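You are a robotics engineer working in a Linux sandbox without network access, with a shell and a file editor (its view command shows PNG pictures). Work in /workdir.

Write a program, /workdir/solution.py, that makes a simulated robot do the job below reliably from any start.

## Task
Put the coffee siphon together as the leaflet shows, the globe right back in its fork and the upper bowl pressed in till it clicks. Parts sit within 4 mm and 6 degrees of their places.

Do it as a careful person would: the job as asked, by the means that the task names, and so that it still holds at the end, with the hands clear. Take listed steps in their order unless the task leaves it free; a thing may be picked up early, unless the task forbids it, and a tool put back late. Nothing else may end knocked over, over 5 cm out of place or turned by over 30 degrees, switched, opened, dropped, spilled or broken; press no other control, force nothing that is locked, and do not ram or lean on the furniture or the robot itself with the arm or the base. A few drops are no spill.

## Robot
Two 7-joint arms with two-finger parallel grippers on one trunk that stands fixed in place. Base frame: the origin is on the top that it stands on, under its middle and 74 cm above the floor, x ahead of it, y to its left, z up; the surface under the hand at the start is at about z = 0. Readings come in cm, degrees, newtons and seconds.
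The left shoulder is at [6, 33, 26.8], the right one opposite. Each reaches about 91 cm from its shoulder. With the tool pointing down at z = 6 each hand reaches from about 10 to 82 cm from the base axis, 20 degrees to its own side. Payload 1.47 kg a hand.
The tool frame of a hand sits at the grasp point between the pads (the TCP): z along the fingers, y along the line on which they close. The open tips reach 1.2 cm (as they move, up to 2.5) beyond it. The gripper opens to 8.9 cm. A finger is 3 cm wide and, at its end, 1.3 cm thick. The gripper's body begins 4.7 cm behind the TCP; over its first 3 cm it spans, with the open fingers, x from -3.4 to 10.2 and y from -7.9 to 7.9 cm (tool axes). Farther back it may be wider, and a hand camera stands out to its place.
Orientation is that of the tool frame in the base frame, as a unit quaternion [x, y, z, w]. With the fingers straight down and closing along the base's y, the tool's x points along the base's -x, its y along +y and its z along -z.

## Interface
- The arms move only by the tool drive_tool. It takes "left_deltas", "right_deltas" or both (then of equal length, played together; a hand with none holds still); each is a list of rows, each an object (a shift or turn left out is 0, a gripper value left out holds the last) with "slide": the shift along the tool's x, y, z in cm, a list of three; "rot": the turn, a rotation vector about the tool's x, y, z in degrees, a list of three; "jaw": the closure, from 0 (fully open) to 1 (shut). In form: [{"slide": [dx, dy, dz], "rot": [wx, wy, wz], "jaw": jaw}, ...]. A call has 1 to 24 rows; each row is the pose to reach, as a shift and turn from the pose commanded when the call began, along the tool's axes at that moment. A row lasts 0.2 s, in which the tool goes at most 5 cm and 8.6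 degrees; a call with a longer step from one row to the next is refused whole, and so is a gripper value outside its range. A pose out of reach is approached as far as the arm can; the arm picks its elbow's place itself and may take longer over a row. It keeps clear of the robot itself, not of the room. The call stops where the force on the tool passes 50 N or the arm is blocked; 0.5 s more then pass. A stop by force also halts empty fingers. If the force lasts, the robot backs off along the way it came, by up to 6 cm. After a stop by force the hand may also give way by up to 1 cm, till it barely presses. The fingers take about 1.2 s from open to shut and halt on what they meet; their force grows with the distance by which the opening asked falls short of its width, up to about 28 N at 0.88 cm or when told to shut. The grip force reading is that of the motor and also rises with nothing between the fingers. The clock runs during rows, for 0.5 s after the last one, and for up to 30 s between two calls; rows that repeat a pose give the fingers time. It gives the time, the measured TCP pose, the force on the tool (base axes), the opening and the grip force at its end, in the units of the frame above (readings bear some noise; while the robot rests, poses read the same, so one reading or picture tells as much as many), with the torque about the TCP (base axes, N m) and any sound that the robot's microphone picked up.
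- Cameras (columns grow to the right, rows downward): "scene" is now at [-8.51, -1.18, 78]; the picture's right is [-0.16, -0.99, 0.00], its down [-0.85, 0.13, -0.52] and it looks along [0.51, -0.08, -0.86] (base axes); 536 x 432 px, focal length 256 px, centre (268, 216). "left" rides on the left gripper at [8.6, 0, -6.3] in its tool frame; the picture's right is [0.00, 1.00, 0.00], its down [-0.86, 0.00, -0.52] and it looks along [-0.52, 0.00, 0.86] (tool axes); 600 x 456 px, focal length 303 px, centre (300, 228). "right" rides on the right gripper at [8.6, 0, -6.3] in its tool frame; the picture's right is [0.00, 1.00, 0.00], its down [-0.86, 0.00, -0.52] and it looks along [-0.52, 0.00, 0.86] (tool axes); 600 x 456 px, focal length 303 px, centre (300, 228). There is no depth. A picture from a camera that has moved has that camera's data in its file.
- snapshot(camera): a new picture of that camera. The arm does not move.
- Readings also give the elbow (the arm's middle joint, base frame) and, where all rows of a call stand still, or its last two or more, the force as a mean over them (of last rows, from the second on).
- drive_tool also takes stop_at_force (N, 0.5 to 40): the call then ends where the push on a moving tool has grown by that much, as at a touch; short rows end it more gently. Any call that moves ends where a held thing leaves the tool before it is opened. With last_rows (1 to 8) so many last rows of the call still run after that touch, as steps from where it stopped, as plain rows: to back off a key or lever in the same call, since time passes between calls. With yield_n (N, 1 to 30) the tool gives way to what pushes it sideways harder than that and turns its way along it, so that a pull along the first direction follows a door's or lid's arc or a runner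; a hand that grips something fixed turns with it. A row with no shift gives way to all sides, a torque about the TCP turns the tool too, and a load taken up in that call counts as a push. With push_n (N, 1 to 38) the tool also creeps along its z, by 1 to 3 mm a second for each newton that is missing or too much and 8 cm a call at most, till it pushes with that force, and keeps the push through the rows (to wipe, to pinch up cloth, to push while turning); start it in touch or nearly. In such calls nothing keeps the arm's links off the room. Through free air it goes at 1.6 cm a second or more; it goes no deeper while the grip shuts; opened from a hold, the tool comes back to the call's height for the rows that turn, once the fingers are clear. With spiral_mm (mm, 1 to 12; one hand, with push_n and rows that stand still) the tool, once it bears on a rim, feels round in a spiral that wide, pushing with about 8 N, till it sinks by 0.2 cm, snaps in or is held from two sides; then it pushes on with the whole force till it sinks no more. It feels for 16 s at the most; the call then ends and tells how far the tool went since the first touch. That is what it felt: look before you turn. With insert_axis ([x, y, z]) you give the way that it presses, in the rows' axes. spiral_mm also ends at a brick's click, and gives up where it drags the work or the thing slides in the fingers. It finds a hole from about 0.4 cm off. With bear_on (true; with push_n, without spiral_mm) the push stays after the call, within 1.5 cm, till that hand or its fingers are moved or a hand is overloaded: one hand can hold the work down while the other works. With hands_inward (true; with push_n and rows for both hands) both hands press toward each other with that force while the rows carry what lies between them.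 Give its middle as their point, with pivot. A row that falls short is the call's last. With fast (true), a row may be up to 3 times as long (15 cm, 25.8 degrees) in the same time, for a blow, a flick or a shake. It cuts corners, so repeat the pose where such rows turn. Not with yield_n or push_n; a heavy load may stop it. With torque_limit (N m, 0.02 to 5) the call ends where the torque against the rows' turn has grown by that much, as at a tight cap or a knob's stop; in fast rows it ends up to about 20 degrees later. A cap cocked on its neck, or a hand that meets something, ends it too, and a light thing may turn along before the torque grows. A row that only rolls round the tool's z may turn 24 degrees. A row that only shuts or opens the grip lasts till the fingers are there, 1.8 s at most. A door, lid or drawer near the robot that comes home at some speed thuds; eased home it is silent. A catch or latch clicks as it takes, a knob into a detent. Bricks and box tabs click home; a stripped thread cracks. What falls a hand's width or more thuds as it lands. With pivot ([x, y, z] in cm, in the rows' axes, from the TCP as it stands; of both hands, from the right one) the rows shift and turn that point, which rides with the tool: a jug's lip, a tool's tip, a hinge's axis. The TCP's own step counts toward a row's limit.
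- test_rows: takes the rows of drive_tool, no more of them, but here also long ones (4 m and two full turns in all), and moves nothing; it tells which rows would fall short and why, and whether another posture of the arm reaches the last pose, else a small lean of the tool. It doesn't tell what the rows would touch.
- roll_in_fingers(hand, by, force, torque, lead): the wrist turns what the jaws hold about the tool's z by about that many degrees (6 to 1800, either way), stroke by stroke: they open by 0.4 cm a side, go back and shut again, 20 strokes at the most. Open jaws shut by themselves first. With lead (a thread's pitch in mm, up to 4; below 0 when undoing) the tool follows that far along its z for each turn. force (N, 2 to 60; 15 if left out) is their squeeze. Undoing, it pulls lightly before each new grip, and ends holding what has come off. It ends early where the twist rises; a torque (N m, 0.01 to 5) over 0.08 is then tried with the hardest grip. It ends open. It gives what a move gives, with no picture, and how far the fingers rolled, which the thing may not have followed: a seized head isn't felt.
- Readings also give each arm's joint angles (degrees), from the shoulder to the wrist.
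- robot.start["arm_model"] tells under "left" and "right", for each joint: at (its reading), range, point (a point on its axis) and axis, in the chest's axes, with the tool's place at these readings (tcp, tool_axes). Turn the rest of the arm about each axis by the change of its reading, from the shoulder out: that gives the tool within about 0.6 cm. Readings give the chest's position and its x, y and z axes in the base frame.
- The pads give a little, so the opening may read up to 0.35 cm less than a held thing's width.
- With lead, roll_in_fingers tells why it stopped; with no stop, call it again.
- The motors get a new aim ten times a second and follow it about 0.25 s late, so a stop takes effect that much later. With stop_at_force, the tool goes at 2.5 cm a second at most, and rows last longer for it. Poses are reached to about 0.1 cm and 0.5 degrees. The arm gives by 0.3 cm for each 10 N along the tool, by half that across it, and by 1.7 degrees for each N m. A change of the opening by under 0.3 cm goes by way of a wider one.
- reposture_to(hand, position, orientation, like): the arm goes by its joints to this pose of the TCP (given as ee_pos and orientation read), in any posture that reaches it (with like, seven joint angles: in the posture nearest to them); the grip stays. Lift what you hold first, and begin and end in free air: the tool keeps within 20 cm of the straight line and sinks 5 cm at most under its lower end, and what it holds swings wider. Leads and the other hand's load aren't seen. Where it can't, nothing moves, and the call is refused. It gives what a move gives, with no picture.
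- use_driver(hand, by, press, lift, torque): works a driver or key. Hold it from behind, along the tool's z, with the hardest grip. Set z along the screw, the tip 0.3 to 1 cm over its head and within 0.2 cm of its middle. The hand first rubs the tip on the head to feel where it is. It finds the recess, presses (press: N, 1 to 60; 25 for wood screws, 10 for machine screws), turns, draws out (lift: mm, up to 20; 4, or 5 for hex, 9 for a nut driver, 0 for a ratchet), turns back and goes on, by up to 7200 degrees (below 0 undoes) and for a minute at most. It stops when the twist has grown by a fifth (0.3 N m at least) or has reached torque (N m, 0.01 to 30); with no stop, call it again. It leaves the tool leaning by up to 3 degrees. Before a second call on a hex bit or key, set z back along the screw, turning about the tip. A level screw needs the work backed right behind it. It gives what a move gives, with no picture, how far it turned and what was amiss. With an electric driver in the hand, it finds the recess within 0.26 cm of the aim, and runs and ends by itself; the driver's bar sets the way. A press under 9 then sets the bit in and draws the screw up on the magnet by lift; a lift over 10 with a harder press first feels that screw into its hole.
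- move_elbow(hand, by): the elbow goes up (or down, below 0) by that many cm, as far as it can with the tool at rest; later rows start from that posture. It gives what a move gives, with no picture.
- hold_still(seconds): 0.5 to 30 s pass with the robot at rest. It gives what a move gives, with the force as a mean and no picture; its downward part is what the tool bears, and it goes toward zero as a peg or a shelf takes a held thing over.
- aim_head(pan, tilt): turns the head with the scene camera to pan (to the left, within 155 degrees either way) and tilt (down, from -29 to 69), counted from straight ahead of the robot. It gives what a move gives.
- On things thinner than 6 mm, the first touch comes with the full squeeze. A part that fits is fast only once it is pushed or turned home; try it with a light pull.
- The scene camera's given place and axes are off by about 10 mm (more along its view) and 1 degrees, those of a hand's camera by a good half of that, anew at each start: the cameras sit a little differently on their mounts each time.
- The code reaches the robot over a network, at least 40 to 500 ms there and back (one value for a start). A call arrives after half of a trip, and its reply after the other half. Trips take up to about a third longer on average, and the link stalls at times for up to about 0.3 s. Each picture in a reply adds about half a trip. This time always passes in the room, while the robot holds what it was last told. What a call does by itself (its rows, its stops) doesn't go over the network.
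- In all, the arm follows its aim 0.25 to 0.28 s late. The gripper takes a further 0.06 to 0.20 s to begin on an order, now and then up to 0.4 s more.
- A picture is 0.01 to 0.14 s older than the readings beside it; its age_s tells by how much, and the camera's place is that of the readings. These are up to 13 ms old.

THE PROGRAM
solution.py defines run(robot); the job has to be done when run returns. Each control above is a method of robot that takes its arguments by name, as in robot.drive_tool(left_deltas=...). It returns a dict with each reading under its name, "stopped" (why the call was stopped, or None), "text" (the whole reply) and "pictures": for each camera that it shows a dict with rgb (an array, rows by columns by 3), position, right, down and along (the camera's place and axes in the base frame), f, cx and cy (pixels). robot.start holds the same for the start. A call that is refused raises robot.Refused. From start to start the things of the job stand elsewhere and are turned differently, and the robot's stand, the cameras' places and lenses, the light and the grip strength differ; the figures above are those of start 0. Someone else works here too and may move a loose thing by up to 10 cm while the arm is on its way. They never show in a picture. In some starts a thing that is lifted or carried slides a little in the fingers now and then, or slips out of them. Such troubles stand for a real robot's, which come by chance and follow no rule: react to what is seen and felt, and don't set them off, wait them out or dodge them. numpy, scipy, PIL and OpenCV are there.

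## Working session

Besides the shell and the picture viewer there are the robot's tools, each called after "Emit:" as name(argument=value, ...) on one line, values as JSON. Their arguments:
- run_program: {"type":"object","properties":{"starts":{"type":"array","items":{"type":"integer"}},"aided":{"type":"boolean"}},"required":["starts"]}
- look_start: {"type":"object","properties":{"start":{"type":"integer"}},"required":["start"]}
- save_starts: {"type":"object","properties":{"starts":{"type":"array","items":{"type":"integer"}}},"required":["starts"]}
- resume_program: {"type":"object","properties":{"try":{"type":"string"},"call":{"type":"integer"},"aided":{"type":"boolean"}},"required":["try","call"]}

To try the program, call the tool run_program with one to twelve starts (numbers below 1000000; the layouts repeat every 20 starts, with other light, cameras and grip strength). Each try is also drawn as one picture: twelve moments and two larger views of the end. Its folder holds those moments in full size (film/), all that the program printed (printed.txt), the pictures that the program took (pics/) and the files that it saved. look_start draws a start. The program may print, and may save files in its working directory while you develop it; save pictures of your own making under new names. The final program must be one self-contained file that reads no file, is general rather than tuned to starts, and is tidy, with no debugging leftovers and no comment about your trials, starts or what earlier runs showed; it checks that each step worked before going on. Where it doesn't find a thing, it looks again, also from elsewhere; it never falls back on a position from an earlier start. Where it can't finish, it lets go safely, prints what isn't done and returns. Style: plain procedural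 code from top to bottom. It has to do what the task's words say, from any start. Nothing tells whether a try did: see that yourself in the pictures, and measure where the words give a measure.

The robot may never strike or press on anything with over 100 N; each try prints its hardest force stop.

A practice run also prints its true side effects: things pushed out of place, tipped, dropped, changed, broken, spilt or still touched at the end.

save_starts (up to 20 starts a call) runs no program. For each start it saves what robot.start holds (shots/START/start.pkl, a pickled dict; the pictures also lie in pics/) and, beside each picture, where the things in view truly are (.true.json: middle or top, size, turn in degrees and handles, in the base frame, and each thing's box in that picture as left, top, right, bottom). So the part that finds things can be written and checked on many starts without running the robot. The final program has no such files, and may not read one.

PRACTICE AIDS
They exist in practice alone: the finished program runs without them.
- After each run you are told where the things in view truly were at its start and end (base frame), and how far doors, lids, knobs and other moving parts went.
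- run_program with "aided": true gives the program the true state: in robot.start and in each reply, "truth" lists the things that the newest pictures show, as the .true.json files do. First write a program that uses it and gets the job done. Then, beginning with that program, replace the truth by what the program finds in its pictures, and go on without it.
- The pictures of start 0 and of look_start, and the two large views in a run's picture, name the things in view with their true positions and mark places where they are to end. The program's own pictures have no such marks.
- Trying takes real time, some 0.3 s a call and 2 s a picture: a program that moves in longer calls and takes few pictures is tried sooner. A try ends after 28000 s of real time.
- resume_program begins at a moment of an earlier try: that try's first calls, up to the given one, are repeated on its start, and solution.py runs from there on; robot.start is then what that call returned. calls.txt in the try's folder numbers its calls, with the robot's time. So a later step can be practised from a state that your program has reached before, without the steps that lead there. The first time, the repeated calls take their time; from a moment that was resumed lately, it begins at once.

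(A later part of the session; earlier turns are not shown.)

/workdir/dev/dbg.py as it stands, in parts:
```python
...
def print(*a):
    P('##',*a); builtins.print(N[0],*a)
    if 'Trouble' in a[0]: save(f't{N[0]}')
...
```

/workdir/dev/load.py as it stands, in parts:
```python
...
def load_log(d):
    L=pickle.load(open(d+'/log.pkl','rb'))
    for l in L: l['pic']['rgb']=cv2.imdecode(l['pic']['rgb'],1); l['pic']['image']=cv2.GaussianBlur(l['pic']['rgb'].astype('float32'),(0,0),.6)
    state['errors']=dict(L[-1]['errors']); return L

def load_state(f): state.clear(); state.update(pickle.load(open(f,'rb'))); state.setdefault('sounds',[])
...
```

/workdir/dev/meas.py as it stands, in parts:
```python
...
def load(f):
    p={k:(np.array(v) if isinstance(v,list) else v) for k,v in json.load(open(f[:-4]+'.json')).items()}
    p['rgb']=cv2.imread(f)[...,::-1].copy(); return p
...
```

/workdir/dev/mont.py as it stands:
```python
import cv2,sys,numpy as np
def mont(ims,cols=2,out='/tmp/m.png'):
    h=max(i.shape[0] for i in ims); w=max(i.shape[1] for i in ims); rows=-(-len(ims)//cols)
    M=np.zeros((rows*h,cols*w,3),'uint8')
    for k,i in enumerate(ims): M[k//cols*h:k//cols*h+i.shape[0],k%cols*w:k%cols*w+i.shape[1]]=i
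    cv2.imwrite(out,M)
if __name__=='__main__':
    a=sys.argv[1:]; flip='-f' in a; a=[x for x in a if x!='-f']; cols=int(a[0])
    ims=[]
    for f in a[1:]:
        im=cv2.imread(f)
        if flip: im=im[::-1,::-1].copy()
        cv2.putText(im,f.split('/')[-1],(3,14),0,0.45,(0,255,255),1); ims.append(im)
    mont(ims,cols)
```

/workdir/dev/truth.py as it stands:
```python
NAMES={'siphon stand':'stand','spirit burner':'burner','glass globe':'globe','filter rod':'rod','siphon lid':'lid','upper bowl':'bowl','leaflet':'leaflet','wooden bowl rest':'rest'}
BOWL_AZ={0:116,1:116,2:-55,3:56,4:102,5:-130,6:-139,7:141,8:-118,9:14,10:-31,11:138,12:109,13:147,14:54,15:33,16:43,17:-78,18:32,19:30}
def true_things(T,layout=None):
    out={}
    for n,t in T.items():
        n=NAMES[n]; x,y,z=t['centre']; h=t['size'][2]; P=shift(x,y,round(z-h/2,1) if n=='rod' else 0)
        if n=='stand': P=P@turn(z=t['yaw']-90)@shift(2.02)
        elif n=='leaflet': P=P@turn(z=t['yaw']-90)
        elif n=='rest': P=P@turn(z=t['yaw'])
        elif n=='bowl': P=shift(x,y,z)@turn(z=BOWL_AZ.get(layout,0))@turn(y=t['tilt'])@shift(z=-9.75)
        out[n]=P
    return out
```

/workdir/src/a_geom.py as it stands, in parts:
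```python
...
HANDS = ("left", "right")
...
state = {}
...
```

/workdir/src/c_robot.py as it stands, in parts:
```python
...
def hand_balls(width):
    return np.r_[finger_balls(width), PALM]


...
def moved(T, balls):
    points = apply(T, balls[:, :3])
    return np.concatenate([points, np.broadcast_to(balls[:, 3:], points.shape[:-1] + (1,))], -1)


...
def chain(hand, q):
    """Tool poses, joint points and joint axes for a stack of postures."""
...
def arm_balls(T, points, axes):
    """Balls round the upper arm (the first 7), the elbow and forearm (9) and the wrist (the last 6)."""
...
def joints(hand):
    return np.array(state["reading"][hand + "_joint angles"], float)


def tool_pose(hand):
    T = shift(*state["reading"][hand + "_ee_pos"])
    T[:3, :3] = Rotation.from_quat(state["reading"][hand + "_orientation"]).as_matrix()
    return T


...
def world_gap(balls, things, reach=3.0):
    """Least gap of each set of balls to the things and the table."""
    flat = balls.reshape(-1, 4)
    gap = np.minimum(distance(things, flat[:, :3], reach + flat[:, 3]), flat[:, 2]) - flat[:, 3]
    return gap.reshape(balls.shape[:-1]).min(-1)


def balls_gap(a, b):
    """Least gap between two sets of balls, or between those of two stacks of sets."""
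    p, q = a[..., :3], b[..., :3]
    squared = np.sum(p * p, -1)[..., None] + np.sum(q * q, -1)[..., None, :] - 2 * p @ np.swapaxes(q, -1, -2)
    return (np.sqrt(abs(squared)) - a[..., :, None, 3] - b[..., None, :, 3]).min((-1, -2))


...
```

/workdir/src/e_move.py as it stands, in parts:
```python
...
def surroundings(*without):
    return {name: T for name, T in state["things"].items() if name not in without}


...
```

```bash
cd /workdir; for s in 57 56 66 67; do echo "=== $s"; grep -n -E "##|DROPPED|survey|examined|aside" runs/023_start$s/log.txt | cut -c1-260 | head -24; done
```

```text
=== 57
1:[44 t76 p9] survey [] stand[ 33.1 -17.9   8.9]@0 rest[20.   2.1  5.2]@0 leaflet[ 38.2 -56.6  13.3]@0 burner[ 60.5 -25.8   2.3]@0 lid[43.5  5.   1.5]@0 globe[ 47.7 -30.3   5.6]@0 bowl[52.3  0.7  2.5]@79 rod[16.1  4.4 12. ]@0 real 151
7:[58 t123 p11] DROPPED burner [ 57.64 -29.43  11.92]
8:[58 t123 p11] ## Trouble: the burner is no longer in the fingers.
18:[110 t218 p23]   examined burner [ 58.16 -27.47   2.25] burner:0.76/232 err[ 0.06  0.13 -0.05] tilt 0.2/0 [58.1, -27.6, 2.3]
19:[110 t218 p23] survey [] stand[ 33.  -17.9   8.9]@0 rest[20.   2.   5.2]@0 leaflet[ 38.2 -56.6  13.3]@0 lid[43.5  5.   1.5]@0 globe[ 47.7 -30.3   5.6]@0 bowl[52.3  0.6  2.5]@79 rod[16.1  4.4 12. ]@0 burner[ 58.2 -27.5   2.3]@0 real 283
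36:[176 t353 p34] DROPPED globe [ 50.48 -39.6   25.34]
37:[176 t353 p34] ## Trouble: the globe is no longer in the fingers.
68:[231 t479 p47]   examined globe [ 47.75 -20.66   3.45] globe:0.25/278 err[-0.05  0.04 -0.15] tilt 101.5/102 [47.8, -20.7, 3.6]
69:[231 t479 p47] survey ['burner'] burner[ 33.4 -15.9   3.7]@0 stand[ 33.1 -17.9   8.9]@0 rest[20.   2.1  5.2]@0 leaflet[ 38.3 -56.5  13.3]@0 lid[43.5  5.   1.5]@0 bowl[52.3  0.7  2.5]@79 rod[16.1  4.4 12. ]@0 globe[ 47.7 -20.7   3.5]@102 real 590
88:[319 t658 p61] DROPPED bowl [54.88 -2.76 18.63]
89:[319 t658 p61] ## Trouble: the bowl is no longer in the fingers.
99:[378 t773 p75]   examined bowl [51.91 -0.63  2.44] bowl:0.25/307 err[ 0.01  0.17 -0.06] tilt 79.0/79 [51.9, -0.8, 2.5]
100:[378 t773 p75] survey ['burner', 'globe'] burner[ 33.4 -16.    3.6]@0 globe[ 33.5 -16.   12.4]@0 stand[ 33.  -17.9   8.8]@0 rest[20.   2.   5.2]@0 leaflet[ 38.2 -56.6  13.3]@0 lid[43.5  5.   1.5]@0 rod[16.1  4.4 12. ]@0 bowl[51.9 -0.6  2.4]@79 real 914
123:[449 t916 p86] DROPPED rod [14.9  -1.67 27.74]
124:[449 t916 p86] ## Trouble: the rod is no longer in the fingers.
135:[506 t1018 p100]   examined rod [ 34.62 -39.42   0.57] rod:0.29/83 err[ 23.52 -31.52  -0.43] tilt 90.4/93 [11.1, -7.9, 1.0]
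136:[506 t1018 p100] survey ['burner', 'globe', 'bowl'] burner[ 33.4 -15.9   3.7]@0 globe[ 33.5 -15.9  12.5]@0 bowl[ 33.5 -15.9  18.4]@0 stand[ 33.1 -17.9   8.9]@0 rest[19.9  2.1  5.2]@0 leaflet[ 38.3 -56.6  13.3]@0 lid[43.5  5.   1.5]@0 rod[ 34.6 -39.4   0.6]
138:[506 t1018 p100]  aside ('rod', 'rod', inf) False
139:[506 t1018 p100]  aside ('lid', 'rod', inf) False
140:[506 t1018 p100] ## Trouble: there is no way to take the rod.
149:[549 t1096 p111] survey ['burner', 'globe', 'bowl'] burner[ 33.4 -15.9   3.7]@0 globe[ 33.5 -15.9  12.5]@0 bowl[ 33.5 -15.9  18.4]@0 stand[ 33.1 -17.9   8.9]@0 rest[20.   2.1  5.2]@0 leaflet[ 38.3 -56.6  13.3]@0 lid[43.5  5.   1.5]@0 rod[ 34.6 -39.5   0.6]
151:[549 t1096 p111]  aside ('rod', 'rod', inf) False
152:[549 t1096 p111]  aside ('lid', 'rod', inf) False
153:[549 t1096 p111] ## Trouble: there is no way to take the rod.
=== 56
1:[46 t80 p9] survey [] stand[ 29.6 -15.3   8.9]@0 rest[24.1  5.7  5.2]@0 leaflet[ 35.1 -52.7  13.3]@0 burner[ 62.9 -18.5   2.3]@0 lid[17.3 -0.3  1.5]@0 globe[ 44.1 -22.3   5.6]@0 bowl[53.9  4.2  2.6]@80 rod[21.   8.9 12. ]@0 real 132
7:[61 t125 p11] DROPPED burner [ 61.76 -19.59  12.63]
8:[61 t125 p11] ## Trouble: the burner is no longer in the fingers.
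19:[121 t235 p23]   examined burner [ 60.58 -18.15   2.3 ] burner:0.87/244 err[ 0.08  0.05 -0.  ] tilt 0.0/0 [60.5, -18.2, 2.3]
20:[121 t235 p23] survey [] stand[ 29.6 -15.3   8.9]@0 rest[24.1  5.7  5.2]@0 leaflet[ 35.  -52.7  13.3]@0 lid[17.3 -0.3  1.5]@0 globe[ 44.1 -22.3   5.6]@0 bowl[53.9  4.2  2.6]@80 rod[21.   8.9 12. ]@0 burner[ 60.6 -18.2   2.3]@0 real 292
38:[193 t372 p34] DROPPED globe [ 48.79 -14.76  21.5 ]
39:[193 t372 p34] ## Trouble: the globe is no longer in the fingers.
49:[253 t476 p48]   examined globe [ 45.35 -20.19   5.54] globe:0.23/246 err[ 0.15  0.01 -0.06] tilt 0.7/0 [45.2, -20.2, 5.6]
50:[253 t476 p48] survey ['burner'] burner[ 31.1 -16.6   3.6]@0 stand[ 29.6 -15.3   8.8]@0 rest[24.1  5.7  5.2]@0 leaflet[ 35.1 -52.7  13.3]@0 lid[17.3 -0.3  1.6]@0 bowl[53.9  4.1  2.5]@79 rod[21.   8.9 12. ]@0 globe[ 45.3 -20.2   5.5]@1 real 541
55:[260 t493 p50] ## Trouble: the globe is not where it was.
65:[320 t605 p64]   examined globe [ 39.71 -34.68   3.51] globe:0.36/255 err[ 0.11  0.02 -0.09] tilt 101.6/102 [39.6, -34.7, 3.6]
66:[320 t605 p64] survey ['burner'] burner[ 31.1 -16.6   3.6]@0 stand[ 29.6 -15.3   8.8]@0 rest[24.1  5.7  5.2]@0 leaflet[ 35.  -52.7  13.3]@0 lid[17.3 -0.3  1.6]@0 bowl[53.9  4.1  2.5]@79 rod[21.   8.9 12. ]@0 globe[ 39.7 -34.7   3.5]@102 real 679
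68:[320 t605 p64]  aside ('globe', 'globe', inf) False
69:[320 t605 p64]  aside ('lid', 'globe', inf) False
70:[320 t605 p64]  aside ('bowl', 'globe', inf) False
71:[320 t605 p64]  aside ('rod', 'globe', inf) False
72:[320 t605 p64] ## Trouble: there is no way to take the globe.
81:[361 t684 p75] survey ['burner'] burner[ 31.1 -16.6   3.6]@0 stand[ 29.6 -15.3   8.8]@0 rest[24.1  5.7  5.2]@0 leaflet[ 35.1 -52.7  13.3]@0 lid[17.3 -0.3  1.6]@0 globe[ 39.8 -34.6   3.6]@101 bowl[53.9  4.2  2.6]@79 rod[21.   8.9 12. ]@0 real 784
83:[361 t684 p75]  aside ('globe', 'globe', inf) False
84:[361 t684 p75]  aside ('lid', 'globe', inf) False
85:[361 t684 p75]  aside ('bowl', 'globe', inf) False
86:[361 t684 p75]  aside ('rod', 'globe', inf) False
87:[361 t684 p75] ## Trouble: there is no way to take the globe.
96:[405 t770 p86] survey ['burner'] burner[ 31.1 -16.6   3.6]@0 stand[ 29.6 -15.3   8.8]@0 rest[24.1  5.7  5.2]@0 leaflet[ 35.1 -52.7  13.3]@0 lid[17.3 -0.3  1.6]@0 globe[ 39.8 -34.6   3.6]@102 bowl[53.9  4.1  2.5]@80 rod[20.9  8.9 12. ]@0 real 894
=== 66
1:[41 t56 p9] survey [] stand[ 22.3 -10.8   8.9]@0 rest[11.6  6.4  5.2]@0 leaflet[ 41.1 -53.4  13.3]@0 burner[ 42.  -16.    2.3]@0 lid[26.2 10.4  1.5]@0 globe[ 47.5 -24.2   5.6]@0 bowl[38.5 -1.2  2.5]@80 rod[ 8.3  9.7 12.1]@0 real 159
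7:[54 t103 p11] ## Trouble: the burner is no longer in the fingers.
17:[113 t188 p23]   examined burner [ 41.78 -15.27   0.83] burner:0.55/132 err[-0.82  0.23 -1.47] tilt 124.3/0 [42.6, -15.5, 2.3]
18:[113 t188 p23] survey [] stand[ 22.2 -10.8   8.9]@0 rest[11.6  6.4  5.2]@0 leaflet[ 41.2 -53.3  13.3]@0 lid[26.1 10.4  1.5]@0 globe[ 47.4 -24.1   5.6]@0 bowl[38.5 -1.1  2.5]@80 rod[ 8.3  9.7 12.1]@0 burner[ 41.8 -15.3   0.8]@124 real 288
20:[113 t188 p23]  aside ('burner', 'burner', inf) False
21:[113 t188 p23]  aside ('globe', 'burner', inf) False
22:[113 t188 p23]  aside ('bowl', 'burner', inf) False
23:[113 t188 p23]  aside ('lid', 'burner', inf) False
24:[113 t188 p23]  aside ('rod', 'burner', inf) False
25:[113 t188 p23] ## Trouble: there is no way to take the burner.
34:[152 t251 p32] survey [] stand[ 22.2 -10.8   8.9]@0 rest[11.6  6.4  5.2]@0 leaflet[ 41.1 -53.4  13.3]@0 burner[ 41.8 -15.5   0.7]@130 lid[26.2 10.3  1.5]@0 globe[ 47.4 -24.2   5.6]@0 bowl[38.5 -1.2  2.5]@79 rod[ 8.3  9.7 12.1]@0 real 355
36:[152 t251 p32]  aside ('burner', 'burner', inf) False
37:[152 t251 p32]  aside ('globe', 'burner', inf) False
38:[152 t251 p32]  aside ('bowl', 'burner', inf) False
39:[152 t251 p32]  aside ('lid', 'burner', inf) False
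40:[152 t251 p32]  aside ('rod', 'burner', inf) False
41:[152 t251 p32] ## Trouble: there is no way to take the burner.
50:[190 t313 p41] survey [] stand[ 22.2 -10.8   8.9]@0 rest[11.6  6.4  5.2]@0 leaflet[ 41.1 -53.3  13.3]@0 burner[ 41.8 -15.4   0.6]@135 lid[26.1 10.4  1.5]@0 globe[ 47.5 -24.2   5.6]@0 bowl[38.5 -1.2  2.5]@80 rod[ 8.4  9.6 12.1]@0 real 418
52:[190 t313 p41]  aside ('burner', 'burner', inf) False
53:[190 t313 p41]  aside ('globe', 'burner', inf) False
54:[190 t313 p41]  aside ('bowl', 'burner', inf) False
55:[190 t313 p41]  aside ('lid', 'burner', inf) False
56:[190 t313 p41]  aside ('rod', 'burner', inf) False
57:[190 t313 p41] ## Trouble: there is no way to take the burner.
=== 67
1:[41 t55 p9] survey [] stand[  6.1 -12.4   8.8]@0 rest[ 26.5 -27.2   5.2]@0 leaflet[48.8 14.  13.3]@0 burner[ 7.1 20.   2.3]@0 lid[7.9 9.  1.5]@0 globe[23.9  4.9  5.6]@0 bowl[25.3 -7.8  2.5]@79 rod[ 28.2 -31.4  12.1]@0 real 147
8:[57 t110 p11] DROPPED burner [ 7.8  12.32 17.29]
9:[57 t110 p11] ## Trouble: the burner is no longer in the fingers.
19:[111 t184 p23]   examined burner [ 7.8  18.5   0.41] burner:0.86/118 err[-0.1   0.1  -1.89] tilt 175.0/0 [7.9, 18.4, 2.3]
20:[111 t184 p23] survey [] stand[  6.1 -12.4   8.8]@0 rest[ 26.5 -27.2   5.2]@0 leaflet[48.8 14.1 13.3]@0 lid[7.9 9.  1.5]@0 globe[23.9  5.   5.6]@0 bowl[25.3 -7.8  2.5]@80 rod[ 28.2 -31.3  12.1]@0 burner[ 7.8 18.5  0.4]@175 real 271
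22:[111 t184 p23]  aside ('burner', 'burner', inf) False
23:[111 t184 p23]  aside ('lid', 'burner', inf) False
24:[111 t184 p23]  aside ('bowl', 'burner', inf) False
25:[111 t184 p23]  aside ('globe', 'burner', inf) False
26:[111 t184 p23]  aside ('rod', 'burner', inf) False
27:[111 t184 p23] ## Trouble: there is no way to take the burner.
36:[149 t243 p32] survey [] stand[  6.1 -12.4   8.9]@0 rest[ 26.5 -27.2   5.2]@0 leaflet[48.8 14.  13.3]@0 burner[ 7.7 18.5  0.3]@177 lid[7.9 9.  1.5]@0 globe[23.9  4.9  5.6]@0 bowl[25.3 -7.8  2.4]@80 rod[ 28.1 -31.4  12.1]@0 real 343
38:[149 t243 p32]  aside ('burner', 'burner', inf) False
39:[149 t243 p32]  aside ('lid', 'burner', inf) False
40:[149 t243 p32]  aside ('bowl', 'burner', inf) False
41:[149 t243 p32]  aside ('globe', 'burner', inf) False
42:[149 t243 p32]  aside ('rod', 'burner', inf) False
43:[149 t243 p32] ## Trouble: there is no way to take the burner.
52:[187 t304 p41] survey [] stand[  6.1 -12.4   8.8]@0 rest[ 26.5 -27.2   5.2]@0 leaflet[48.8 14.1 13.3]@0 burner[ 7.8 18.5  0.3]@178 lid[7.9 9.  1.5]@0 globe[23.9  5.   5.6]@0 bowl[25.3 -7.8  2.5]@80 rod[ 28.2 -31.3  12.1]@0 real 411
54:[187 t304 p41]  aside ('burner', 'burner', inf) False
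55:[187 t304 p41]  aside ('lid', 'burner', inf) False
56:[187 t304 p41]  aside ('bowl', 'burner', inf) False
57:[187 t304 p41]  aside ('globe', 'burner', inf) False
58:[187 t304 p41]  aside ('rod', 'burner', inf) False
```

```bash
cd /workdir; cut -c1-250 runs/023_start59/log.txt | head -120
```

```text
[42 t66 p9] survey [] stand[ 44.2 -15.3   8.9]@0 rest[28.3  5.1  5.2]@0 leaflet[ 48.8 -60.7  13.3]@0 burner[57.2 -1.9  2.3]@0 lid[31.4 19.7  1.5]@0 globe[ 55.6 -26.7   5.6]@0 bowl[38.  -0.   2.5]@80 rod[25.9  8.9 12. ]@0 real 135
[42 t66 p9] INSTALL burner real 135
[42 t66 p9]  aside ('burner', 'burner', inf) False
[42 t66 p9]  aside ('bowl', 'burner', inf) False
[42 t66 p9]  take globe right cost 6.0 tilt -0 w 7.5
[46 t101 p10]   confirm globe:0.70/152 [-0.16  0.05  0.  ] err[-0.09 -0.09 -0.01] tilt 0.0/0
[49 t105 p11]   confirm globe:0.71/154 [-0.   -0.02  0.  ] err[-0.09 -0.11 -0.01] tilt 0.0/0
[52 t115 p11]   lifted w4.98 g26.2 F[0.9, -1.0, -1.3] M[-0.02, -0.01, -0.02] z20.13
[56 t121 p11] DROPPED globe [ 40.57 -32.41  21.35]
[56 t121 p11] ## Trouble: the globe is no longer in the fingers.
[98 t184 p20]   recognise stand True 1 stand:0.74/1936
[98 t184 p20]   recognise rest True 1 rest:0.61/1669
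[98 t184 p20]   recognise leaflet True 1 leaflet:0.57/1496
[98 t184 p20]   recognise burner True 1 burner:0.76/366
[98 t184 p20]   recognise lid True 1 lid:0.79/264
[98 t184 p20]   recognise bowl True 1 bowl:0.53/465
[98 t184 p20]   recognise rod True 1 rod:0.55/231
[98 t184 p20]   recognise globe True 6 globe:0.18/374
[109 t205 p23]   recognise globe True 5 globe:0.27/292
[109 t205 p23]   examined globe [ 50.36 -27.95   5.67] globe:0.27/292 err[-0.04 -0.05  0.07] tilt 1.3/0 [50.4, -27.9, 5.6]
[109 t205 p23] survey [] stand[ 44.2 -15.3   8.9]@0 rest[28.3  5.   5.2]@0 leaflet[ 48.8 -60.8  13.3]@0 burner[57.2 -1.9  2.3]@0 lid[31.3 19.6  1.5]@0 bowl[38.  -0.   2.5]@81 rod[25.9  8.9 12. ]@0 globe[ 50.4 -27.9   5.7]@1 real 324
[109 t205 p23] INSTALL burner real 324
[109 t205 p23]  aside ('burner', 'burner', inf) False
[109 t205 p23]  take globe right cost 6.5 tilt -0 w 7.5
[113 t233 p24]   confirm globe:0.67/154 [-0.11 -0.02 -0.  ] err[-0.15 -0.07  0.07] tilt 1.3/0
[116 t237 p25]   confirm globe:0.71/154 [ 0.   -0.02 -0.  ] err[-0.15 -0.09  0.07] tilt 1.3/0
[119 t247 p25]   lifted w5.0 g25.4 F[0.0, -0.6, -1.0] M[0.01, 0.0, 0.01] z20.31
[119 t247 p25] ## Trouble: there is no way to carry the globe on.
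[122 t257 p25]   brought 0.0 [ 57.   -30.    -0.02] w5.0 g26.4 F[0.0, 0.1, -0.3] M[0.02, -0.01, 0.01] z21.21
[124 t263 p25]     drive_tool right w4.96 g24.7 F[-1.1, 0.1, 0.6] M[0.02, 0.04, 0.0] z12.5 stopped in row 6 (right hand): the force on the tool changed by as much as was asked; the  []
[167 t328 p34]   recognise stand True 1 stand:0.75/2110
[167 t328 p34]   recognise rest True 1 rest:0.61/1546
[167 t328 p34]   recognise leaflet True 1 leaflet:0.59/1400
[167 t328 p34]   recognise burner True 1 burner:0.77/392
[167 t328 p34]   recognise lid True 1 lid:0.79/241
[167 t328 p34]   recognise bowl True 1 bowl:0.53/486
[167 t328 p34]   recognise rod True 1 rod:0.60/280
[167 t328 p34]   recognise globe True 7 globe:0.18/397
[180 t357 p37]   recognise globe True 5 globe:0.22/379
[180 t357 p37]   examined globe [ 57.   -30.03   5.54] globe:0.22/379 err[ 0.   -0.13 -0.06] tilt 0.2/0 [57.0, -29.9, 5.6]
[180 t357 p37] survey [] stand[ 44.2 -15.3   8.8]@0 rest[28.3  5.1  5.2]@0 leaflet[ 48.8 -60.8  13.3]@0 burner[57.2 -1.9  2.3]@0 lid[31.3 19.7  1.5]@0 bowl[37.9 -0.   2.5]@81 rod[25.9  8.9 12. ]@0 globe[ 57.  -30.    5.5]@0 real 506
[180 t357 p37] INSTALL burner real 506
[180 t357 p37]  aside ('burner', 'burner', inf) False
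[180 t357 p37]  aside ('bowl', 'burner', inf) False
[180 t357 p37]  take globe right cost 6.3 tilt -0 w 7.5
[184 t386 p38]   confirm globe:0.70/150 [-0.01 -0.03  0.  ] err[-0.   -0.16 -0.06] tilt 0.2/0
[187 t390 p39]   confirm globe:0.69/154 [-0.03 -0.01  0.  ] err[-0.03 -0.17 -0.06] tilt 0.2/0
[190 t400 p39]   lifted w4.98 g25.5 F[-0.9, 0.5, -0.7] M[0.03, 0.0, -0.01] z20.12
[191 t402 p39] REFUSED right [-28.  -3.  24. 119. -56.  19.  68.] [ -57.  -17.   44.  128. -104.  -24.   83.] sink 0.0 dev 4.6 self 16.6 [ 66.81 -37.26  36.6 ] [ 58.02 -26.97  33.64]  it found no way there; nothing moved
[192 t404 p39] REFUSED right [-40. -10.  32. 123. -81.  -2.  77.] [ -57.  -17.   44.  128. -104.  -24.   83.] sink 0.0 dev 1.0 self 16.6 [ 64.82 -31.74  39.65] [ 58.02 -26.97  33.64]  it found no way there; nothing moved
[195 t408 p39]   brought 0.0 [ 30.   -33.    -0.02] w4.86 g24.7 F[-0.8, 0.4, -0.8] M[0.03, -0.02, 0.01] z21.17
[197 t414 p39]     drive_tool right w4.86 g24.6 F[-0.5, 0.2, 0.1] M[0.06, 0.04, -0.01] z12.51 stopped in row 5 (right hand): the force on the tool changed by as much as was asked; the  []
[203 t427 p39]  aside ('globe', 'burner', inf) True
[203 t427 p39]  take burner right cost 6.3 tilt 42 w 7.5
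[208 t434 p40]   confirm burner:0.83/93 [-0.09 -0.17 -0.  ] err[ 0.07 -0.25  0.  ] tilt 0.0/0
[211 t438 p41]   confirm burner:0.89/90 [ 0.01  0.   -0.  ] err[ 0.08 -0.25  0.  ] tilt 0.0/0
[214 t447 p41]   lifted w4.87 g25.9 F[-0.3, -1.1, -0.5] M[-0.01, 0.02, 0.02] z11.5
[218 t455 p41] DROPPED burner [47.1  11.18 18.08]
[218 t455 p41] ## Trouble: the burner is no longer in the fingers.
[262 t520 p50]   recognise stand True 1 stand:0.74/2231
[262 t520 p50]   recognise rest True 1 rest:0.61/1690
[262 t520 p50]   recognise leaflet True 1 leaflet:0.58/1472
[262 t520 p50]   recognise lid True 1 lid:0.78/270
[262 t520 p50]   recognise bowl True 1 bowl:0.53/473
[262 t520 p50]   recognise rod True 1 rod:0.56/249
[262 t520 p50]   recognise burner True 7 burner:0.75/381
[262 t520 p50]   recognise globe True 7 globe:0.25/201
[278 t555 p53]   recognise burner True 5 burner:0.49/122
[278 t555 p53]   examined burner [52.01  3.3   2.3 ] burner:0.49/122 err[ 0.01 -0.    0.  ] tilt 0.2/0 [52.0, 3.3, 2.3]
[291 t579 p56]   recognise globe True 5 globe:0.67/257
[291 t579 p56]   examined globe [ 28.49 -34.79   5.54] globe:0.67/257 err[-0.01  0.01 -0.06] tilt 0.7/0 [28.5, -34.8, 5.6]
[291 t579 p56] survey [] stand[ 44.2 -15.3   8.9]@0 rest[28.3  5.1  5.2]@0 leaflet[ 48.8 -60.8  13.3]@0 lid[31.3 19.7  1.5]@0 bowl[38.  -0.   2.5]@80 rod[25.9  8.9 12. ]@0 burner[52.   3.3  2.3]@0 globe[ 28.5 -34.8   5.5]@1 real 817
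[291 t579 p56] INSTALL burner real 817
[291 t579 p56]  take burner right cost 5.8 tilt 42 w 7.5
[296 t595 p57]   confirm burner:0.84/93 bowl:0.60/137 [ 0.16 -0.27 -0.  ] err[ 0.18 -0.28  0.  ] tilt 0.2/0
[299 t599 p58]   confirm burner:0.86/90 bowl:0.62/139 [-0.06  0.06 -0.  ] err[ 0.12 -0.22  0.  ] tilt 0.2/0
[302 t608 p58]   lifted w4.84 g25.7 F[1.3, 0.0, -2.1] M[-0.01, 0.0, 0.0] z11.58
[305 t616 p58]     reposture_to right w4.13 g1.9 F[0.4, 0.1, -0.9] M[0.01, 0.01, 0.02] z10.69 None ['heard: thud']
[306 t618 p58] ## Trouble: the burner is no longer in the fingers.
[307 t620 p58]     drive_tool right w0.0 g21.5 F[-0.7, -0.3, 0.3] M[0.0, 0.02, -0.02] z10.69 stopped in row 1 (right hand): the held thing left the tool; the commanded pose is now the []
[347 t680 p67]   recognise stand True 1 stand:0.75/2155
[347 t680 p67]   recognise rest True 1 rest:0.62/1480
[347 t680 p67]   recognise leaflet True 1 leaflet:0.58/1354
[347 t680 p67]   recognise lid True 1 lid:0.79/293
[347 t680 p67]   recognise globe True 1 globe:0.60/409
[347 t680 p67]   recognise bowl True 1 bowl:0.52/521
[347 t680 p67]   recognise rod True 1 rod:0.61/163
[347 t680 p67]   recognise burner True 7 burner:0.78/281
[360 t703 p70]   recognise burner True 5 burner:0.81/238
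[360 t703 p70]   examined burner [ 39.92 -28.51   2.3 ] burner:0.81/238 err[ 0.02 -0.01 -0.  ] tilt 0.0/0 [39.9, -28.5, 2.3]
[360 t703 p70] survey [] stand[ 44.2 -15.3   8.8]@0 rest[28.3  5.1  5.2]@0 leaflet[ 48.8 -60.7  13.3]@0 lid[31.4 19.6  1.5]@0 globe[ 28.5 -34.9   5.5]@1 bowl[37.9 -0.1  2.5]@82 rod[25.9  8.9 12. ]@0 burner[ 39.9 -28.5   2.3]@0 real 951
[360 t703 p70] INSTALL burner real 951
[360 t703 p70]  take burner right cost 5.1 tilt 42 w 7.5
[366 t717 p71]   confirm burner:0.88/105 globe:0.71/90 [ 0.04 -0.17 -0.  ] err[ 0.06 -0.18 -0.  ] tilt 0.0/0
[369 t721 p72]   confirm burner:0.86/97 globe:0.63/68 [-0.02  0.01 -0.  ] err[ 0.04 -0.16 -0.  ] tilt 0.0/0
[372 t730 p72]   lifted w4.84 g24.5 F[0.0, 0.4, -0.6] M[-0.03, -0.03, -0.01] z11.76
[373 t732 p72]   brought 2.1 105.0 w4.84 g24.8 F[0.6, -0.4, -1.2] M[-0.02, -0.03, -0.05] z10.13
[379 t743 p73]     reposture_to left w8.87 g0.2 F[-1.2, -1.0, 4.0] M[0.15, -0.09, 0.08] z15.8 stopped (left hand): the force on the tool passed its limit at 50 N (the readings are from ['stops so far: 1, the hardest at 50 N']
[380 t745 p73]     hold_still right w4.84 g24.6 F[-0.2, -0.9, -1.0] M[-0.03, -0.01, -0.05] z5.86 None ['stops so far: 1, the hardest at 50 N']
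[380 t745 p73] ## Trouble: the left arm stopped: stopped (left hand): the force on the tool passed its limit at 50 N (the readings are from after the stop); the commanded pose is now the measured one.
[381 t749 p73]     drive_tool left w8.87 g0.0 F[-0.4, -0.5, 0.3] M[0.02, -0.04, 0.03] z21.74 None ['stops so far: 1, the hardest at 50 N']
[382 t751 p73]     drive_tool left w8.87 g0.0 F[-1.1, -0.2, 0.0] M[0.0, -0.01, -0.05] z33.9 None ['stops so far: 1, the hardest at 50 N']
[383 t756 p73]     drive_tool right w4.84 g24.1 F[0.1, 0.4, -0.3] M[-0.03, -0.02, 0.02] z14.44 None ['stops so far: 1, the hardest at 50 N']
[384 t758 p73]     drive_tool right w4.8 g23.7 F[0.3, 0.5, -0.4] M[0.01, 0.02, -0.02] z36.52 None ['stops so far: 1, the hardest at 50 N']
[385 t761 p73]     reposture_to left w8.87 g0.0 F[-0.2, -0.6, -0.3] M[0.03, 0.01, -0.01] z45.41 None ['stops so far: 1, the hardest at 50 N']
[386 t763 p73]     reposture_to left w8.87 g0.0 F[-0.7, 0.0, -0.2] M[0.02, 0.01, -0.01] z46.3 None ['stops so far: 1, the hardest at 50 N']
[387 t768 p73]     reposture_to right w4.8 g23.6 F[-1.1, 0.0, -1.4] M[-0.02, -0.01, -0.01] z12.52 None ['stops so far: 1, the hardest at 50 N']
[387 t768 p73]   brought 0.7 [ 57. -27.   0.] w4.8 g23.6 F[-1.1, 0.0, -1.4] M[-0.02, -0.01, -0.01] z12.52
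[388 t772 p73]     drive_tool right w4.8 g24.3 F[0.0, 0.5, -1.4] M[-0.02, 0.02, 0.02] z4.42 None ['stops so far: 1, the hardest at 50 N']
[389 t773 p73]     drive_tool right w4.8 g24.1 F[0.8, -0.3, -0.1] M[0.03, -0.04, 0.03] z4.2 stopped in row 3 (right hand): the force on the tool changed by as much as was asked; the  ['stops so far: 1, the hardest at 50 N']
[390 t775 p73]     hold_still right w4.8 g23.7 F[-0.4, -0.8, -0.8] M[0.02, -0.02, 0.01] z4.22 None ['stops so far: 1, the hardest at 50 N']
[391 t776 p73]     drive_tool right w5.72 g0.0 F[-0.5, 0.1, 0.3] M[-0.04, 0.0, 0.0] z4.22 None ['stops so far: 1, the hardest at 50 N']
[392 t780 p73]     drive_tool right w5.72 g0.0 F[-0.2, -0.5, -0.6] M[0.02, 0.0, 0.01] z10.55 None ['stops so far: 1, the hardest at 50 N']
[393 t782 p73]     reposture_to right w5.72 g0.1 F[0.2, -1.2, -0.5] M[0.03, -0.02, 0.04] z29.82 None ['stops so far: 1, the hardest at 50 N']
[394 t785 p73]     reposture_to right w5.72 g0.1 F[0.2, 0.0, 1.0] M[0.05, 0.0, -0.01] z46.12 None ['stops so far: 1, the hardest at 50 N']
[396 t787 p73]     hold_still right w5.72 g0.1 F[0.4, -0.7, 0.1] M[-0.02, 0.02, 0.01] z46.13 None ['stops so far: 1, the hardest at 50 N']
[398 t789 p74]     hold_still right w5.72 g0.1 F[-0.1, 1.0, 0.0] M[-0.01, 0.04, 0.0] z46.13 None ['stops so far: 1, the hardest at 50 N']
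[400 t792 p75]     reposture_to left w8.87 g0.1 F[-0.1, -0.2, -0.1] M[0.02, 0.0, 0.01] z44.13 None ['stops so far: 1, the hardest at 50 N']
[401 t794 p75]     reposture_to left w8.87 g0.0 F[-0.4, 0.7, 0.0] M[-0.01, 0.02, 0.03] z42.67 None ['stops so far: 1, the hardest at 50 N']
[402 t796 p75]     reposture_to left w8.87 g0.1 F[0.8, 0.9, -0.3] M[-0.02, 0.02, -0.02] z41.88 None ['stops so far: 1, the hardest at 50 N']
```

```bash
cd /workdir; sed -n 372,385p runs/023_start59/calls.txt | cut -c1-420; ls runs/023_start59; sed -n 120,200p runs/023_start59/log.txt | grep -v "stops so far: 1, the hardest at 50 N'\]$" | cut -c1-260
```

```text
372 730.2 s drive_tool
373 732.4 s reposture_to
374 735.0 s drive_tool
375 736.2 s hold_still
376 736.4 s snapshot
377 739.8 s reposture_to
378 741.7 s reposture_to
379 743.0 s reposture_to
380 745.2 s hold_still
381 749.0 s drive_tool
382 750.7 s drive_tool
383 756.0 s drive_tool
384 758.4 s drive_tool
385 760.9 s reposture_to
calls.txt
film
film.png
log.pkl
log.txt
pics
printed.txt
solution.py
state_1000.pkl
state_1047.pkl
state_109.pkl
state_1128.pkl
state_180.pkl
state_291.pkl
state_360.pkl
state_42.pkl
state_447.pkl
state_501.pkl
state_589.pkl
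state_666.pkl
state_742.pkl
state_808.pkl
state_943.pkl
state_t1000.pkl
state_t1047.pkl
state_t1128.pkl
state_t119.pkl
state_t218.pkl
state_t306.pkl
state_t380.pkl
state_t520.pkl
state_t56.pkl
state_t681.pkl
state_t823.pkl
state_t943.pkl
[432 t840 p82]   recognise stand False 1 stand:0.09/2208
[432 t840 p82]   recognise stand True 6 stand:0.75/2016
[432 t840 p82]   recognise rest True 1 rest:0.61/1669
[432 t840 p82]   recognise leaflet True 1 leaflet:0.58/1213
[432 t840 p82]   recognise lid True 1 lid:0.79/274
[432 t840 p82]   recognise globe True 1 globe:0.61/273
[432 t840 p82]   recognise bowl True 1 bowl:0.52/467
[432 t840 p82]   recognise rod True 1 rod:0.54/235
[432 t840 p82]   recognise burner True 8 burner:0.59/214
[447 t868 p85]   recognise burner True 5 burner:0.86/247
[447 t868 p85]   examined burner [ 56.74 -26.99   2.29] burner:0.86/247 err[ 0.04  0.01 -0.01] tilt 0.9/0 [56.7, -27.0, 2.3]
[447 t868 p85] survey [] stand[ 37.9 -13.6   8.8]@0 rest[28.3  5.   5.2]@0 leaflet[ 48.9 -60.7  13.3]@0 lid[31.4 19.7  1.5]@0 globe[ 28.5 -34.8   5.5]@1 bowl[38.  -0.   2.5]@80 rod[25.9  8.9 12. ]@0 burner[ 56.7 -27.    2.3]@1 real 1118
[447 t868 p85] INSTALL burner real 1118
[447 t868 p85]  take burner right cost 5.2 tilt -66 w 7.5
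[455 t884 p86]   confirm burner:0.84/116 [ 0.05 -0.06  0.  ] err[ 0.09 -0.05 -0.01] tilt 0.9/0
[458 t888 p87]   confirm burner:0.82/118 [-0.    0.02  0.  ] err[ 0.08 -0.03 -0.01] tilt 0.9/0
[461 t897 p87]   lifted w4.91 g25.8 F[-0.1, -0.4, -0.8] M[0.0, -0.02, 0.0] z11.04
[462 t898 p87]   brought 0.4 270.0 w4.91 g25.0 F[0.2, -0.1, -0.7] M[-0.01, 0.01, 0.01] z9.71
[477 t922 p90]   measure True 3 burner:0.66/235 stand:0.65/1284 slid [-0.05 -0.04  0.03  0.03] host [-0.06  0.06 -0.01] err[ 0.09 -0.07 -0.  ] tilt 7.0/8
```

```bash
cd /workdir; for s in 58 60 62 64 65 68 61; do echo "=== $s"; grep -E "##|DROPPED|examined" runs/023_start$s/log.txt | cut -c1-200 | awk '!seen[substr($0,index($0,"]")+2)]++' | head -24; done
```

```text
=== 58
[46 t79 p10] ## Trouble: the burner is not where it was.
[102 t162 p22]   examined burner [10.38 -3.01  2.3 ] burner:0.75/234 err[-0.02 -0.01 -0.  ] tilt 0.0/0 [10.4, -3.0, 2.3]
[118 t194 p24] DROPPED burner [ 5.55  7.12 18.66]
[118 t194 p24] ## Trouble: the burner is no longer in the fingers.
[179 t282 p36]   examined burner [9.23 0.13 2.3 ] burner:0.75/244 err[-0.07  0.03  0.  ] tilt 0.0/0 [9.3, 0.1, 2.3]
[255 t408 p47] DROPPED globe [ 17.84 -15.28  23.47]
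[255 t408 p47] ## Trouble: the globe is no longer in the fingers.
[323 t509 p61]   examined globe False globe:0.06/241  [14.1, -10.1, -70.4]
[402 t662 p78]   examined globe False globe:0.19/386  [14.1, -10.1, -70.4]
[402 t662 p78] ## Trouble: the globe is nowhere to be seen.
[493 t819 p98]   examined globe False globe:0.23/286  [14.1, -10.1, -70.4]
[578 t968 p118]   examined globe False globe:0.27/359  [14.1, -10.1, -70.4]
[646 t1071 p132]   examined globe False globe:0.09/371  [14.1, -10.1, -70.4]
[709 t1175 p145]   examined globe False globe:0.08/414  [14.1, -10.1, -70.4]
[804 t1332 p165]   examined globe False globe:0.22/307  [14.1, -10.1, -70.4]
[897 t1484 p185]   examined globe False globe:0.25/258  [14.1, -10.1, -70.4]
[960 t1577 p199]   examined globe False globe:0.08/207  [14.1, -10.1, -70.4]
[1004 t1652 p209]   examined globe False globe:0.12/312  [14.1, -10.1, -70.4]
[1092 t1787 p229]   examined globe False globe:0.18/280  [14.1, -10.1, -70.4]
[1161 t1898 p243]   examined globe False globe:0.09/197  [14.1, -10.1, -70.4]
[1222 t1986 p257]   examined globe False globe:0.07/371  [14.1, -10.1, -70.4]
[1294 t2109 p270]   examined globe False globe:0.11/319  [14.1, -10.1, -70.4]
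[1356 t2201 p284]   examined globe False globe:0.06/284  [14.1, -10.1, -70.4]
[1419 t2301 p298]   examined globe False globe:0.12/324  [14.1, -10.1, -70.4]
=== 60
[55 t98 p11] DROPPED burner [48.01 -7.96 13.41]
[55 t98 p11] ## Trouble: the burner is no longer in the fingers.
[108 t174 p23]   examined burner [44.95 -4.32  2.3 ] burner:0.83/241 err[ 0.05 -0.12  0.  ] tilt 0.0/0 [44.9, -4.2, 2.3]
[175 t283 p34] DROPPED globe [ 53.63 -18.23  20.08]
[175 t283 p34] ## Trouble: the globe is no longer in the fingers.
[237 t374 p48]   examined globe [53.74 -5.64  3.57] globe:0.22/214 err[ 0.04 -0.04 -0.03] tilt 101.3/102 [53.7, -5.6, 3.6]
[329 t541 p61] DROPPED bowl [ 20.4  -10.14  19.1 ]
[329 t541 p61] ## Trouble: the bowl is no longer in the fingers.
[393 t637 p75]   examined bowl [27.4  -7.41  2.8 ] bowl:0.63/258 err[ 0.1  -0.21 -0.  ] tilt 86.4/86 [27.3, -7.2, 2.8]
[403 t667 p77] ## Trouble: the hand met something on its way to the bowl.
[463 t761 p91]   examined bowl [26.37 -7.83  2.85] bowl:0.34/246 err[ 0.17 -0.13  0.05] tilt 86.7/86 [26.2, -7.7, 2.8]
[476 t792 p93] ## Trouble: there is no way to carry the bowl on.
[545 t901 p107]   examined bowl [ 54.05 -27.25   2.5 ] bowl:0.61/318 err[0.05 0.05 0.  ] tilt 79.3/79 [54.0, -27.3, 2.5]
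[620 t1015 p118] DROPPED rod [35.8  19.57 34.66]
[620 t1015 p118] ## Trouble: the rod is no longer in the fingers.
[679 t1098 p132]   examined rod [ 44.35 -40.11   0.58] rod:0.31/167 err[  8.45 -52.81  -0.42] tilt 88.3/93 [35.9, 12.7, 1.0]
[679 t1098 p132] ## Trouble: there is no way to take the rod.
[739 t1193 p146]   examined rod [ 55.9  -53.67  -0.29] rod:0.35/86 err[ 20.   -66.37  -1.29] tilt 99.1/93 [35.9, 12.7, 1.0]
[917 t1444 p190] ## Not in place: rod, lid.
=== 62
[61 t98 p11] DROPPED burner [ 55.06 -17.31  11.76]
[61 t98 p11] ## Trouble: the burner is no longer in the fingers.
[121 t186 p23]   examined burner [ 60.96 -15.05   2.3 ] burner:0.83/234 err[-0.04 -0.05 -0.  ] tilt 0.0/0 [61.0, -15.0, 2.3]
[227 t339 p39] DROPPED globe [ 67.29 -21.44  25.97]
[227 t339 p39] ## Trouble: the globe is no longer in the fingers.
[293 t431 p53]   examined globe [ 75.17 -24.93   3.53] globe:0.30/231 err[-0.03 -0.03 -0.07] tilt 101.4/102 [75.2, -24.9, 3.6]
[293 t431 p53] ## Trouble: there is no way to take the globe.
[697 t1196 p152] ## Not in place: globe, bowl, rod, lid.
=== 64
[58 t99 p11] DROPPED burner [ 55.88 -25.31  13.83]
[58 t99 p11] ## Trouble: the burner is no longer in the fingers.
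[117 t181 p23]   examined burner [ 64.03 -27.27   2.34] burner:0.75/249 err[0.03 0.03 0.04] tilt 0.5/0 [64.0, -27.3, 2.3]
[189 t301 p34] DROPPED globe [ 46.69 -17.88  21.85]
[189 t301 p34] ## Trouble: the globe is no longer in the fingers.
[247 t382 p48]   examined globe [ 51.7  -17.8    5.59] globe:0.14/326 err[ 0.    0.1  -0.01] tilt 0.7/0 [51.7, -17.9, 5.6]
[333 t523 p62] DROPPED bowl [  9.28 -13.05  18.02]
[333 t523 p62] ## Trouble: the bowl is no longer in the fingers.
[400 t625 p76]   examined bowl [ 10.72 -16.32   2.46] bowl:0.20/315 err[ 0.12 -0.12 -0.04] tilt 79.3/79 [10.6, -16.2, 2.5]
[471 t747 p87] DROPPED rod [36.52 21.08 25.97]
[471 t747 p87] ## Trouble: the rod is no longer in the fingers.
[529 t820 p101]   examined rod [32.58 19.7   1.1 ] rod:0.71/216 err[-0.02 -0.    0.1 ] tilt 94.7/95 [32.6, 19.7, 1.0]
[529 t820 p101] ## Trouble: there is no way to take the rod.
[853 t1270 p181] ## Not in place: rod, lid.
=== 65
[59 t97 p11] DROPPED burner [ 51.36 -30.76  17.87]
[59 t97 p11] ## Trouble: the burner is no longer in the fingers.
[116 t179 p23]   examined burner [ 49.35 -30.25   2.3 ] burner:0.81/238 err[-0.05 -0.05 -0.  ] tilt 0.0/0 [49.4, -30.2, 2.3]
[183 t285 p34] DROPPED globe [ 46.85 -14.32  27.36]
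[183 t285 p34] ## Trouble: the globe is no longer in the fingers.
[243 t373 p48]   examined globe [ 52.58 -31.23   3.57] globe:0.67/287 err[-0.02 -0.03 -0.03] tilt 101.5/102 [52.6, -31.2, 3.6]
[336 t543 p61] DROPPED bowl [ 22.38 -19.4   16.08]
[336 t543 p61] ## Trouble: the bowl is no longer in the fingers.
[399 t640 p75]   examined bowl [27.76 -9.33  2.5 ] bowl:0.30/270 err[ 0.06  0.07 -0.  ] tilt 78.8/79 [27.7, -9.4, 2.5]
[468 t757 p86] DROPPED rod [12.74 -4.97 33.86]
[468 t757 p86] ## Trouble: the rod is no longer in the fingers.
[527 t843 p100]   examined rod [ 41.16 -35.49   0.64] rod:0.39/52 err[ 28.66 -30.19  -0.36] tilt 89.6/93 [12.5, -5.3, 1.0]
[527 t843 p100] ## Trouble: there is no way to take the rod.
[846 t1312 p177] ## Not in place: rod, lid.
=== 68
[58 t102 p11] DROPPED burner [60.85 -7.2  14.57]
[58 t102 p11] ## Trouble: the burner is no longer in the fingers.
[115 t187 p23]   examined burner [60.95 -7.38  2.3 ] burner:0.82/235 err[0.05 0.12 0.  ] tilt 0.0/0 [60.9, -7.5, 2.3]
[120 t199 p24] ## Trouble: the burner is not where it was.
[177 t289 p36]   examined burner [ 56.43 -14.51   2.23] burner:0.79/234 err[ 0.03  0.09 -0.07] tilt 1.0/0 [56.4, -14.6, 2.3]
[245 t401 p47] DROPPED globe [ 41.83 -36.64  20.35]
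[245 t401 p47] ## Trouble: the globe is no longer in the fingers.
[303 t485 p61]   examined globe [ 48.55 -19.67   3.55] globe:0.31/281 err[-0.05  0.03 -0.05] tilt 101.4/102 [48.6, -19.7, 3.6]
[370 t613 p72] DROPPED bowl [ 18.62 -11.22  17.01]
[370 t613 p72] ## Trouble: the bowl is no longer in the fingers.
[434 t710 p86]   examined bowl [17.6  -4.51  2.41] bowl:0.22/324 err[ 0.1   0.09 -0.09] tilt 79.0/79 [17.5, -4.6, 2.5]
[509 t830 p97] DROPPED rod [29.77 12.88 28.96]
[509 t830 p97] ## Trouble: the rod is no longer in the fingers.
[570 t919 p111]   examined lid [46.73  9.37  1.55] lid:0.80/162 err[ 0.03 -0.03 -0.05] tilt 0.0/0 [46.7, 9.4, 1.6]
[583 t938 p114]   examined rod [41.71 12.03  1.28] rod:0.64/239 err[0.11 0.03 0.08] tilt 95.5/95 [41.6, 12.0, 1.2]
[583 t938 p114] ## Trouble: there is no way to take the rod.
[850 t1326 p180] ## Not in place: rod, lid.
=== 61
[60 t124 p11] DROPPED burner [ 64.2  -15.94  14.83]
[60 t124 p11] ## Trouble: the burner is no longer in the fingers.
[118 t225 p23]   examined burner [ 66.36 -26.43   2.3 ] burner:0.76/234 err[-0.04  0.07 -0.  ] tilt 0.0/0 [66.4, -26.5, 2.3]
[182 t344 p34] DROPPED globe [ 64.17 -34.29  24.58]
[182 t344 p34] ## Trouble: the globe is no longer in the fingers.
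[247 t458 p48]   examined globe [ 67.78 -26.68   3.5 ] globe:0.20/298 err[-0.02  0.02 -0.1 ] tilt 101.5/102 [67.8, -26.7, 3.6]
[247 t458 p48] ## Trouble: there is no way to take the globe.
[429 t855 p83] DROPPED bowl [28.78 16.73 15.47]
[429 t855 p83] ## Trouble: the bowl is no longer in the fingers.
[495 t971 p97]   examined bowl [30.26 -2.02  2.51] bowl:0.24/294 err[ 0.06 -0.02  0.01] tilt 79.2/79 [30.2, -2.0, 2.5]
[570 t1113 p108] DROPPED rod [18.64 -7.24 33.37]
[570 t1113 p108] ## Trouble: the rod is no longer in the fingers.
[651 t1255 p128]   examined rod False rod:0.34/176  [8.8, 7.5, 1.0]
[714 t1369 p142]   examined rod [8.73 7.62 1.11] rod:0.62/198 err[-0.07  0.12  0.11] tilt 91.9/93 [8.8, 7.5, 1.0]
[805 t1547 p155] DROPPED lid [48.7  -7.19 18.25]
[805 t1547 p155] ## Trouble: the lid is no longer in the fingers.
[872 t1661 p169]   examined lid [ 54.82 -10.79   1.47] lid:0.78/163 err[ 0.02  0.01 -0.13] tilt 0.3/0 [54.8, -10.8, 1.6]
[936 t1801 p179] ## The siphon is put together.
```

```bash
cd /workdir; cat > /tmp/a.py <<'E'
exec(open('/workdir/dev/load.py').read())
load_state('runs/023_start59/state_t380.pkl')
r=state['reading']
for h in HANDS: print(h,joints(h),tool_pose(h)[:3,3],tool_pose(h)[:3,2], r[h+'_elbow'])
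print(state['held'][:2], state['booked'].keys())
for n,T in state['things'].items(): print(n,T[:3,3],np.degrees(np.arctan2(T[1,0],T[0,0])))
S=dict(state)
L=load_log('runs/023_start59')
for k in (72,73):
    l=L[k]; rr=l['reading']; print(k,l['pic']['camera'],rr['time_s'],[ (rr[h+'_joint angles'],rr[h+'_ee_pos']) for h in HANDS])
state.update(S)
things=surroundings()
for n in things:
    print(n,'hand gap',world_gap(moved(tool_pose('left')[None],hand_balls(8.9)),{n:things[n]},10),'arm',world_gap(arm_balls(*chain('left',joints('left'))),{n:things[n]},10))
print('other', balls_gap(moved(tool_pose('left'),hand_balls(8.9)),moved(tool_pose('right'),hand_balls(4.9))), balls_gap(moved(tool_pose('left'),hand_balls(8.9)),arm_balls(*chain('right',joints('right')))[0]))
E
python3 /tmp/a.py; ls runs/023_start59/film; cat runs/023_start59/printed.txt | head -40
```

```text
left [  40.1   16.1   37.6  133.8 -113.3   61.8  110.5] [ 32.88 -15.14  15.8 ] [ 0.87 -0.36 -0.34] [13.36, 22.71, 53.73]
right [ 2.6 37.1  0.1 99.9 27.4 85.9 25.1] [ 47.08 -19.9    5.86] [-0.62  0.43 -0.66] [27.76, -32.13, 47.2]
('right', 'burner') dict_keys(['right'])
stand [ 42.7  -16.63  -0.  ] -139.90830553351012
rest [28.32  5.05  0.  ] 122.38953161151696
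leaflet [ 48.82 -60.72  -0.  ] 32.932020328543395
lid [31.36 19.65 -0.  ] -4.715911805417279e-09
globe [ 28.42 -34.74  -0.07] -0.00014675435720572404
bowl [29.83 -5.29  1.09] 32.94106542517981
rod [25.89  8.87  5.9 ] 122.29989822776655
burner [ 46.14 -19.02   2.46] -35.11025691165262
72 right 736.2 [([-63.2, -12.2, 18.4, 88.7, -6.9, 112.2, 100.5], [28.96, 58.66, 46.55]), ([2.7, 37.1, 0.2, 99.9, 27.5, 85.9, 25.2], [47.06, -19.84, 5.88])]
73 scene 787.2 [([-28.6, -45.3, -10.2, 120.4, -12.8, 85.0, 55.5], [25.4, 56.64, 46.37]), ([-15.7, 5.6, -34.2, 70.6, -2.5, 127.3, 124.5], [29.48, -60.68, 46.13])]
stand hand gap [4.38] arm [17.68]
rest hand gap [7.13] arm [15.18]
leaflet hand gap [11.25] arm [18.86]
lid hand gap [11.25] arm [18.86]
globe hand gap [10.72] arm [18.86]
bowl hand gap [10.98] arm [18.86]
rod hand gap [11.25] arm [11.39]
burner hand gap [11.25] arm [18.86]
other 13.22302146761372 11.650785972872193
00_0s.png
01_44s.png
02_158s.png
03_275s.png
04_425s.png
05_630s.png
06_921s.png
07_1087s.png
08_1296s.png
09_1525s.png
10_1813s.png
11_2021s.png
56 Trouble: the globe is no longer in the fingers.
119 Trouble: there is no way to carry the globe on.
218 Trouble: the burner is no longer in the fingers.
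306 Trouble: the burner is no longer in the fingers.
380 Trouble: the left arm stopped: stopped (left hand): the force on the tool passed its limit at 50 N (the readings are from after the stop); the commanded pose is now the measured one.
520 Trouble: the right arm stopped: stopped (right hand): the arm was blocked (forearm on something outside); the commanded pose is now the measured one.
681 Trouble: the bowl is no longer in the fingers.
823 Trouble: the rod is no longer in the fingers.
943 Trouble: there is no way to take the rod.
1000 Trouble: there is no way to take the rod.
1047 Trouble: there is no way to take the rod.
1128 Trouble: there is no way to take the rod.
1128 Not in place: rod, lid.
```

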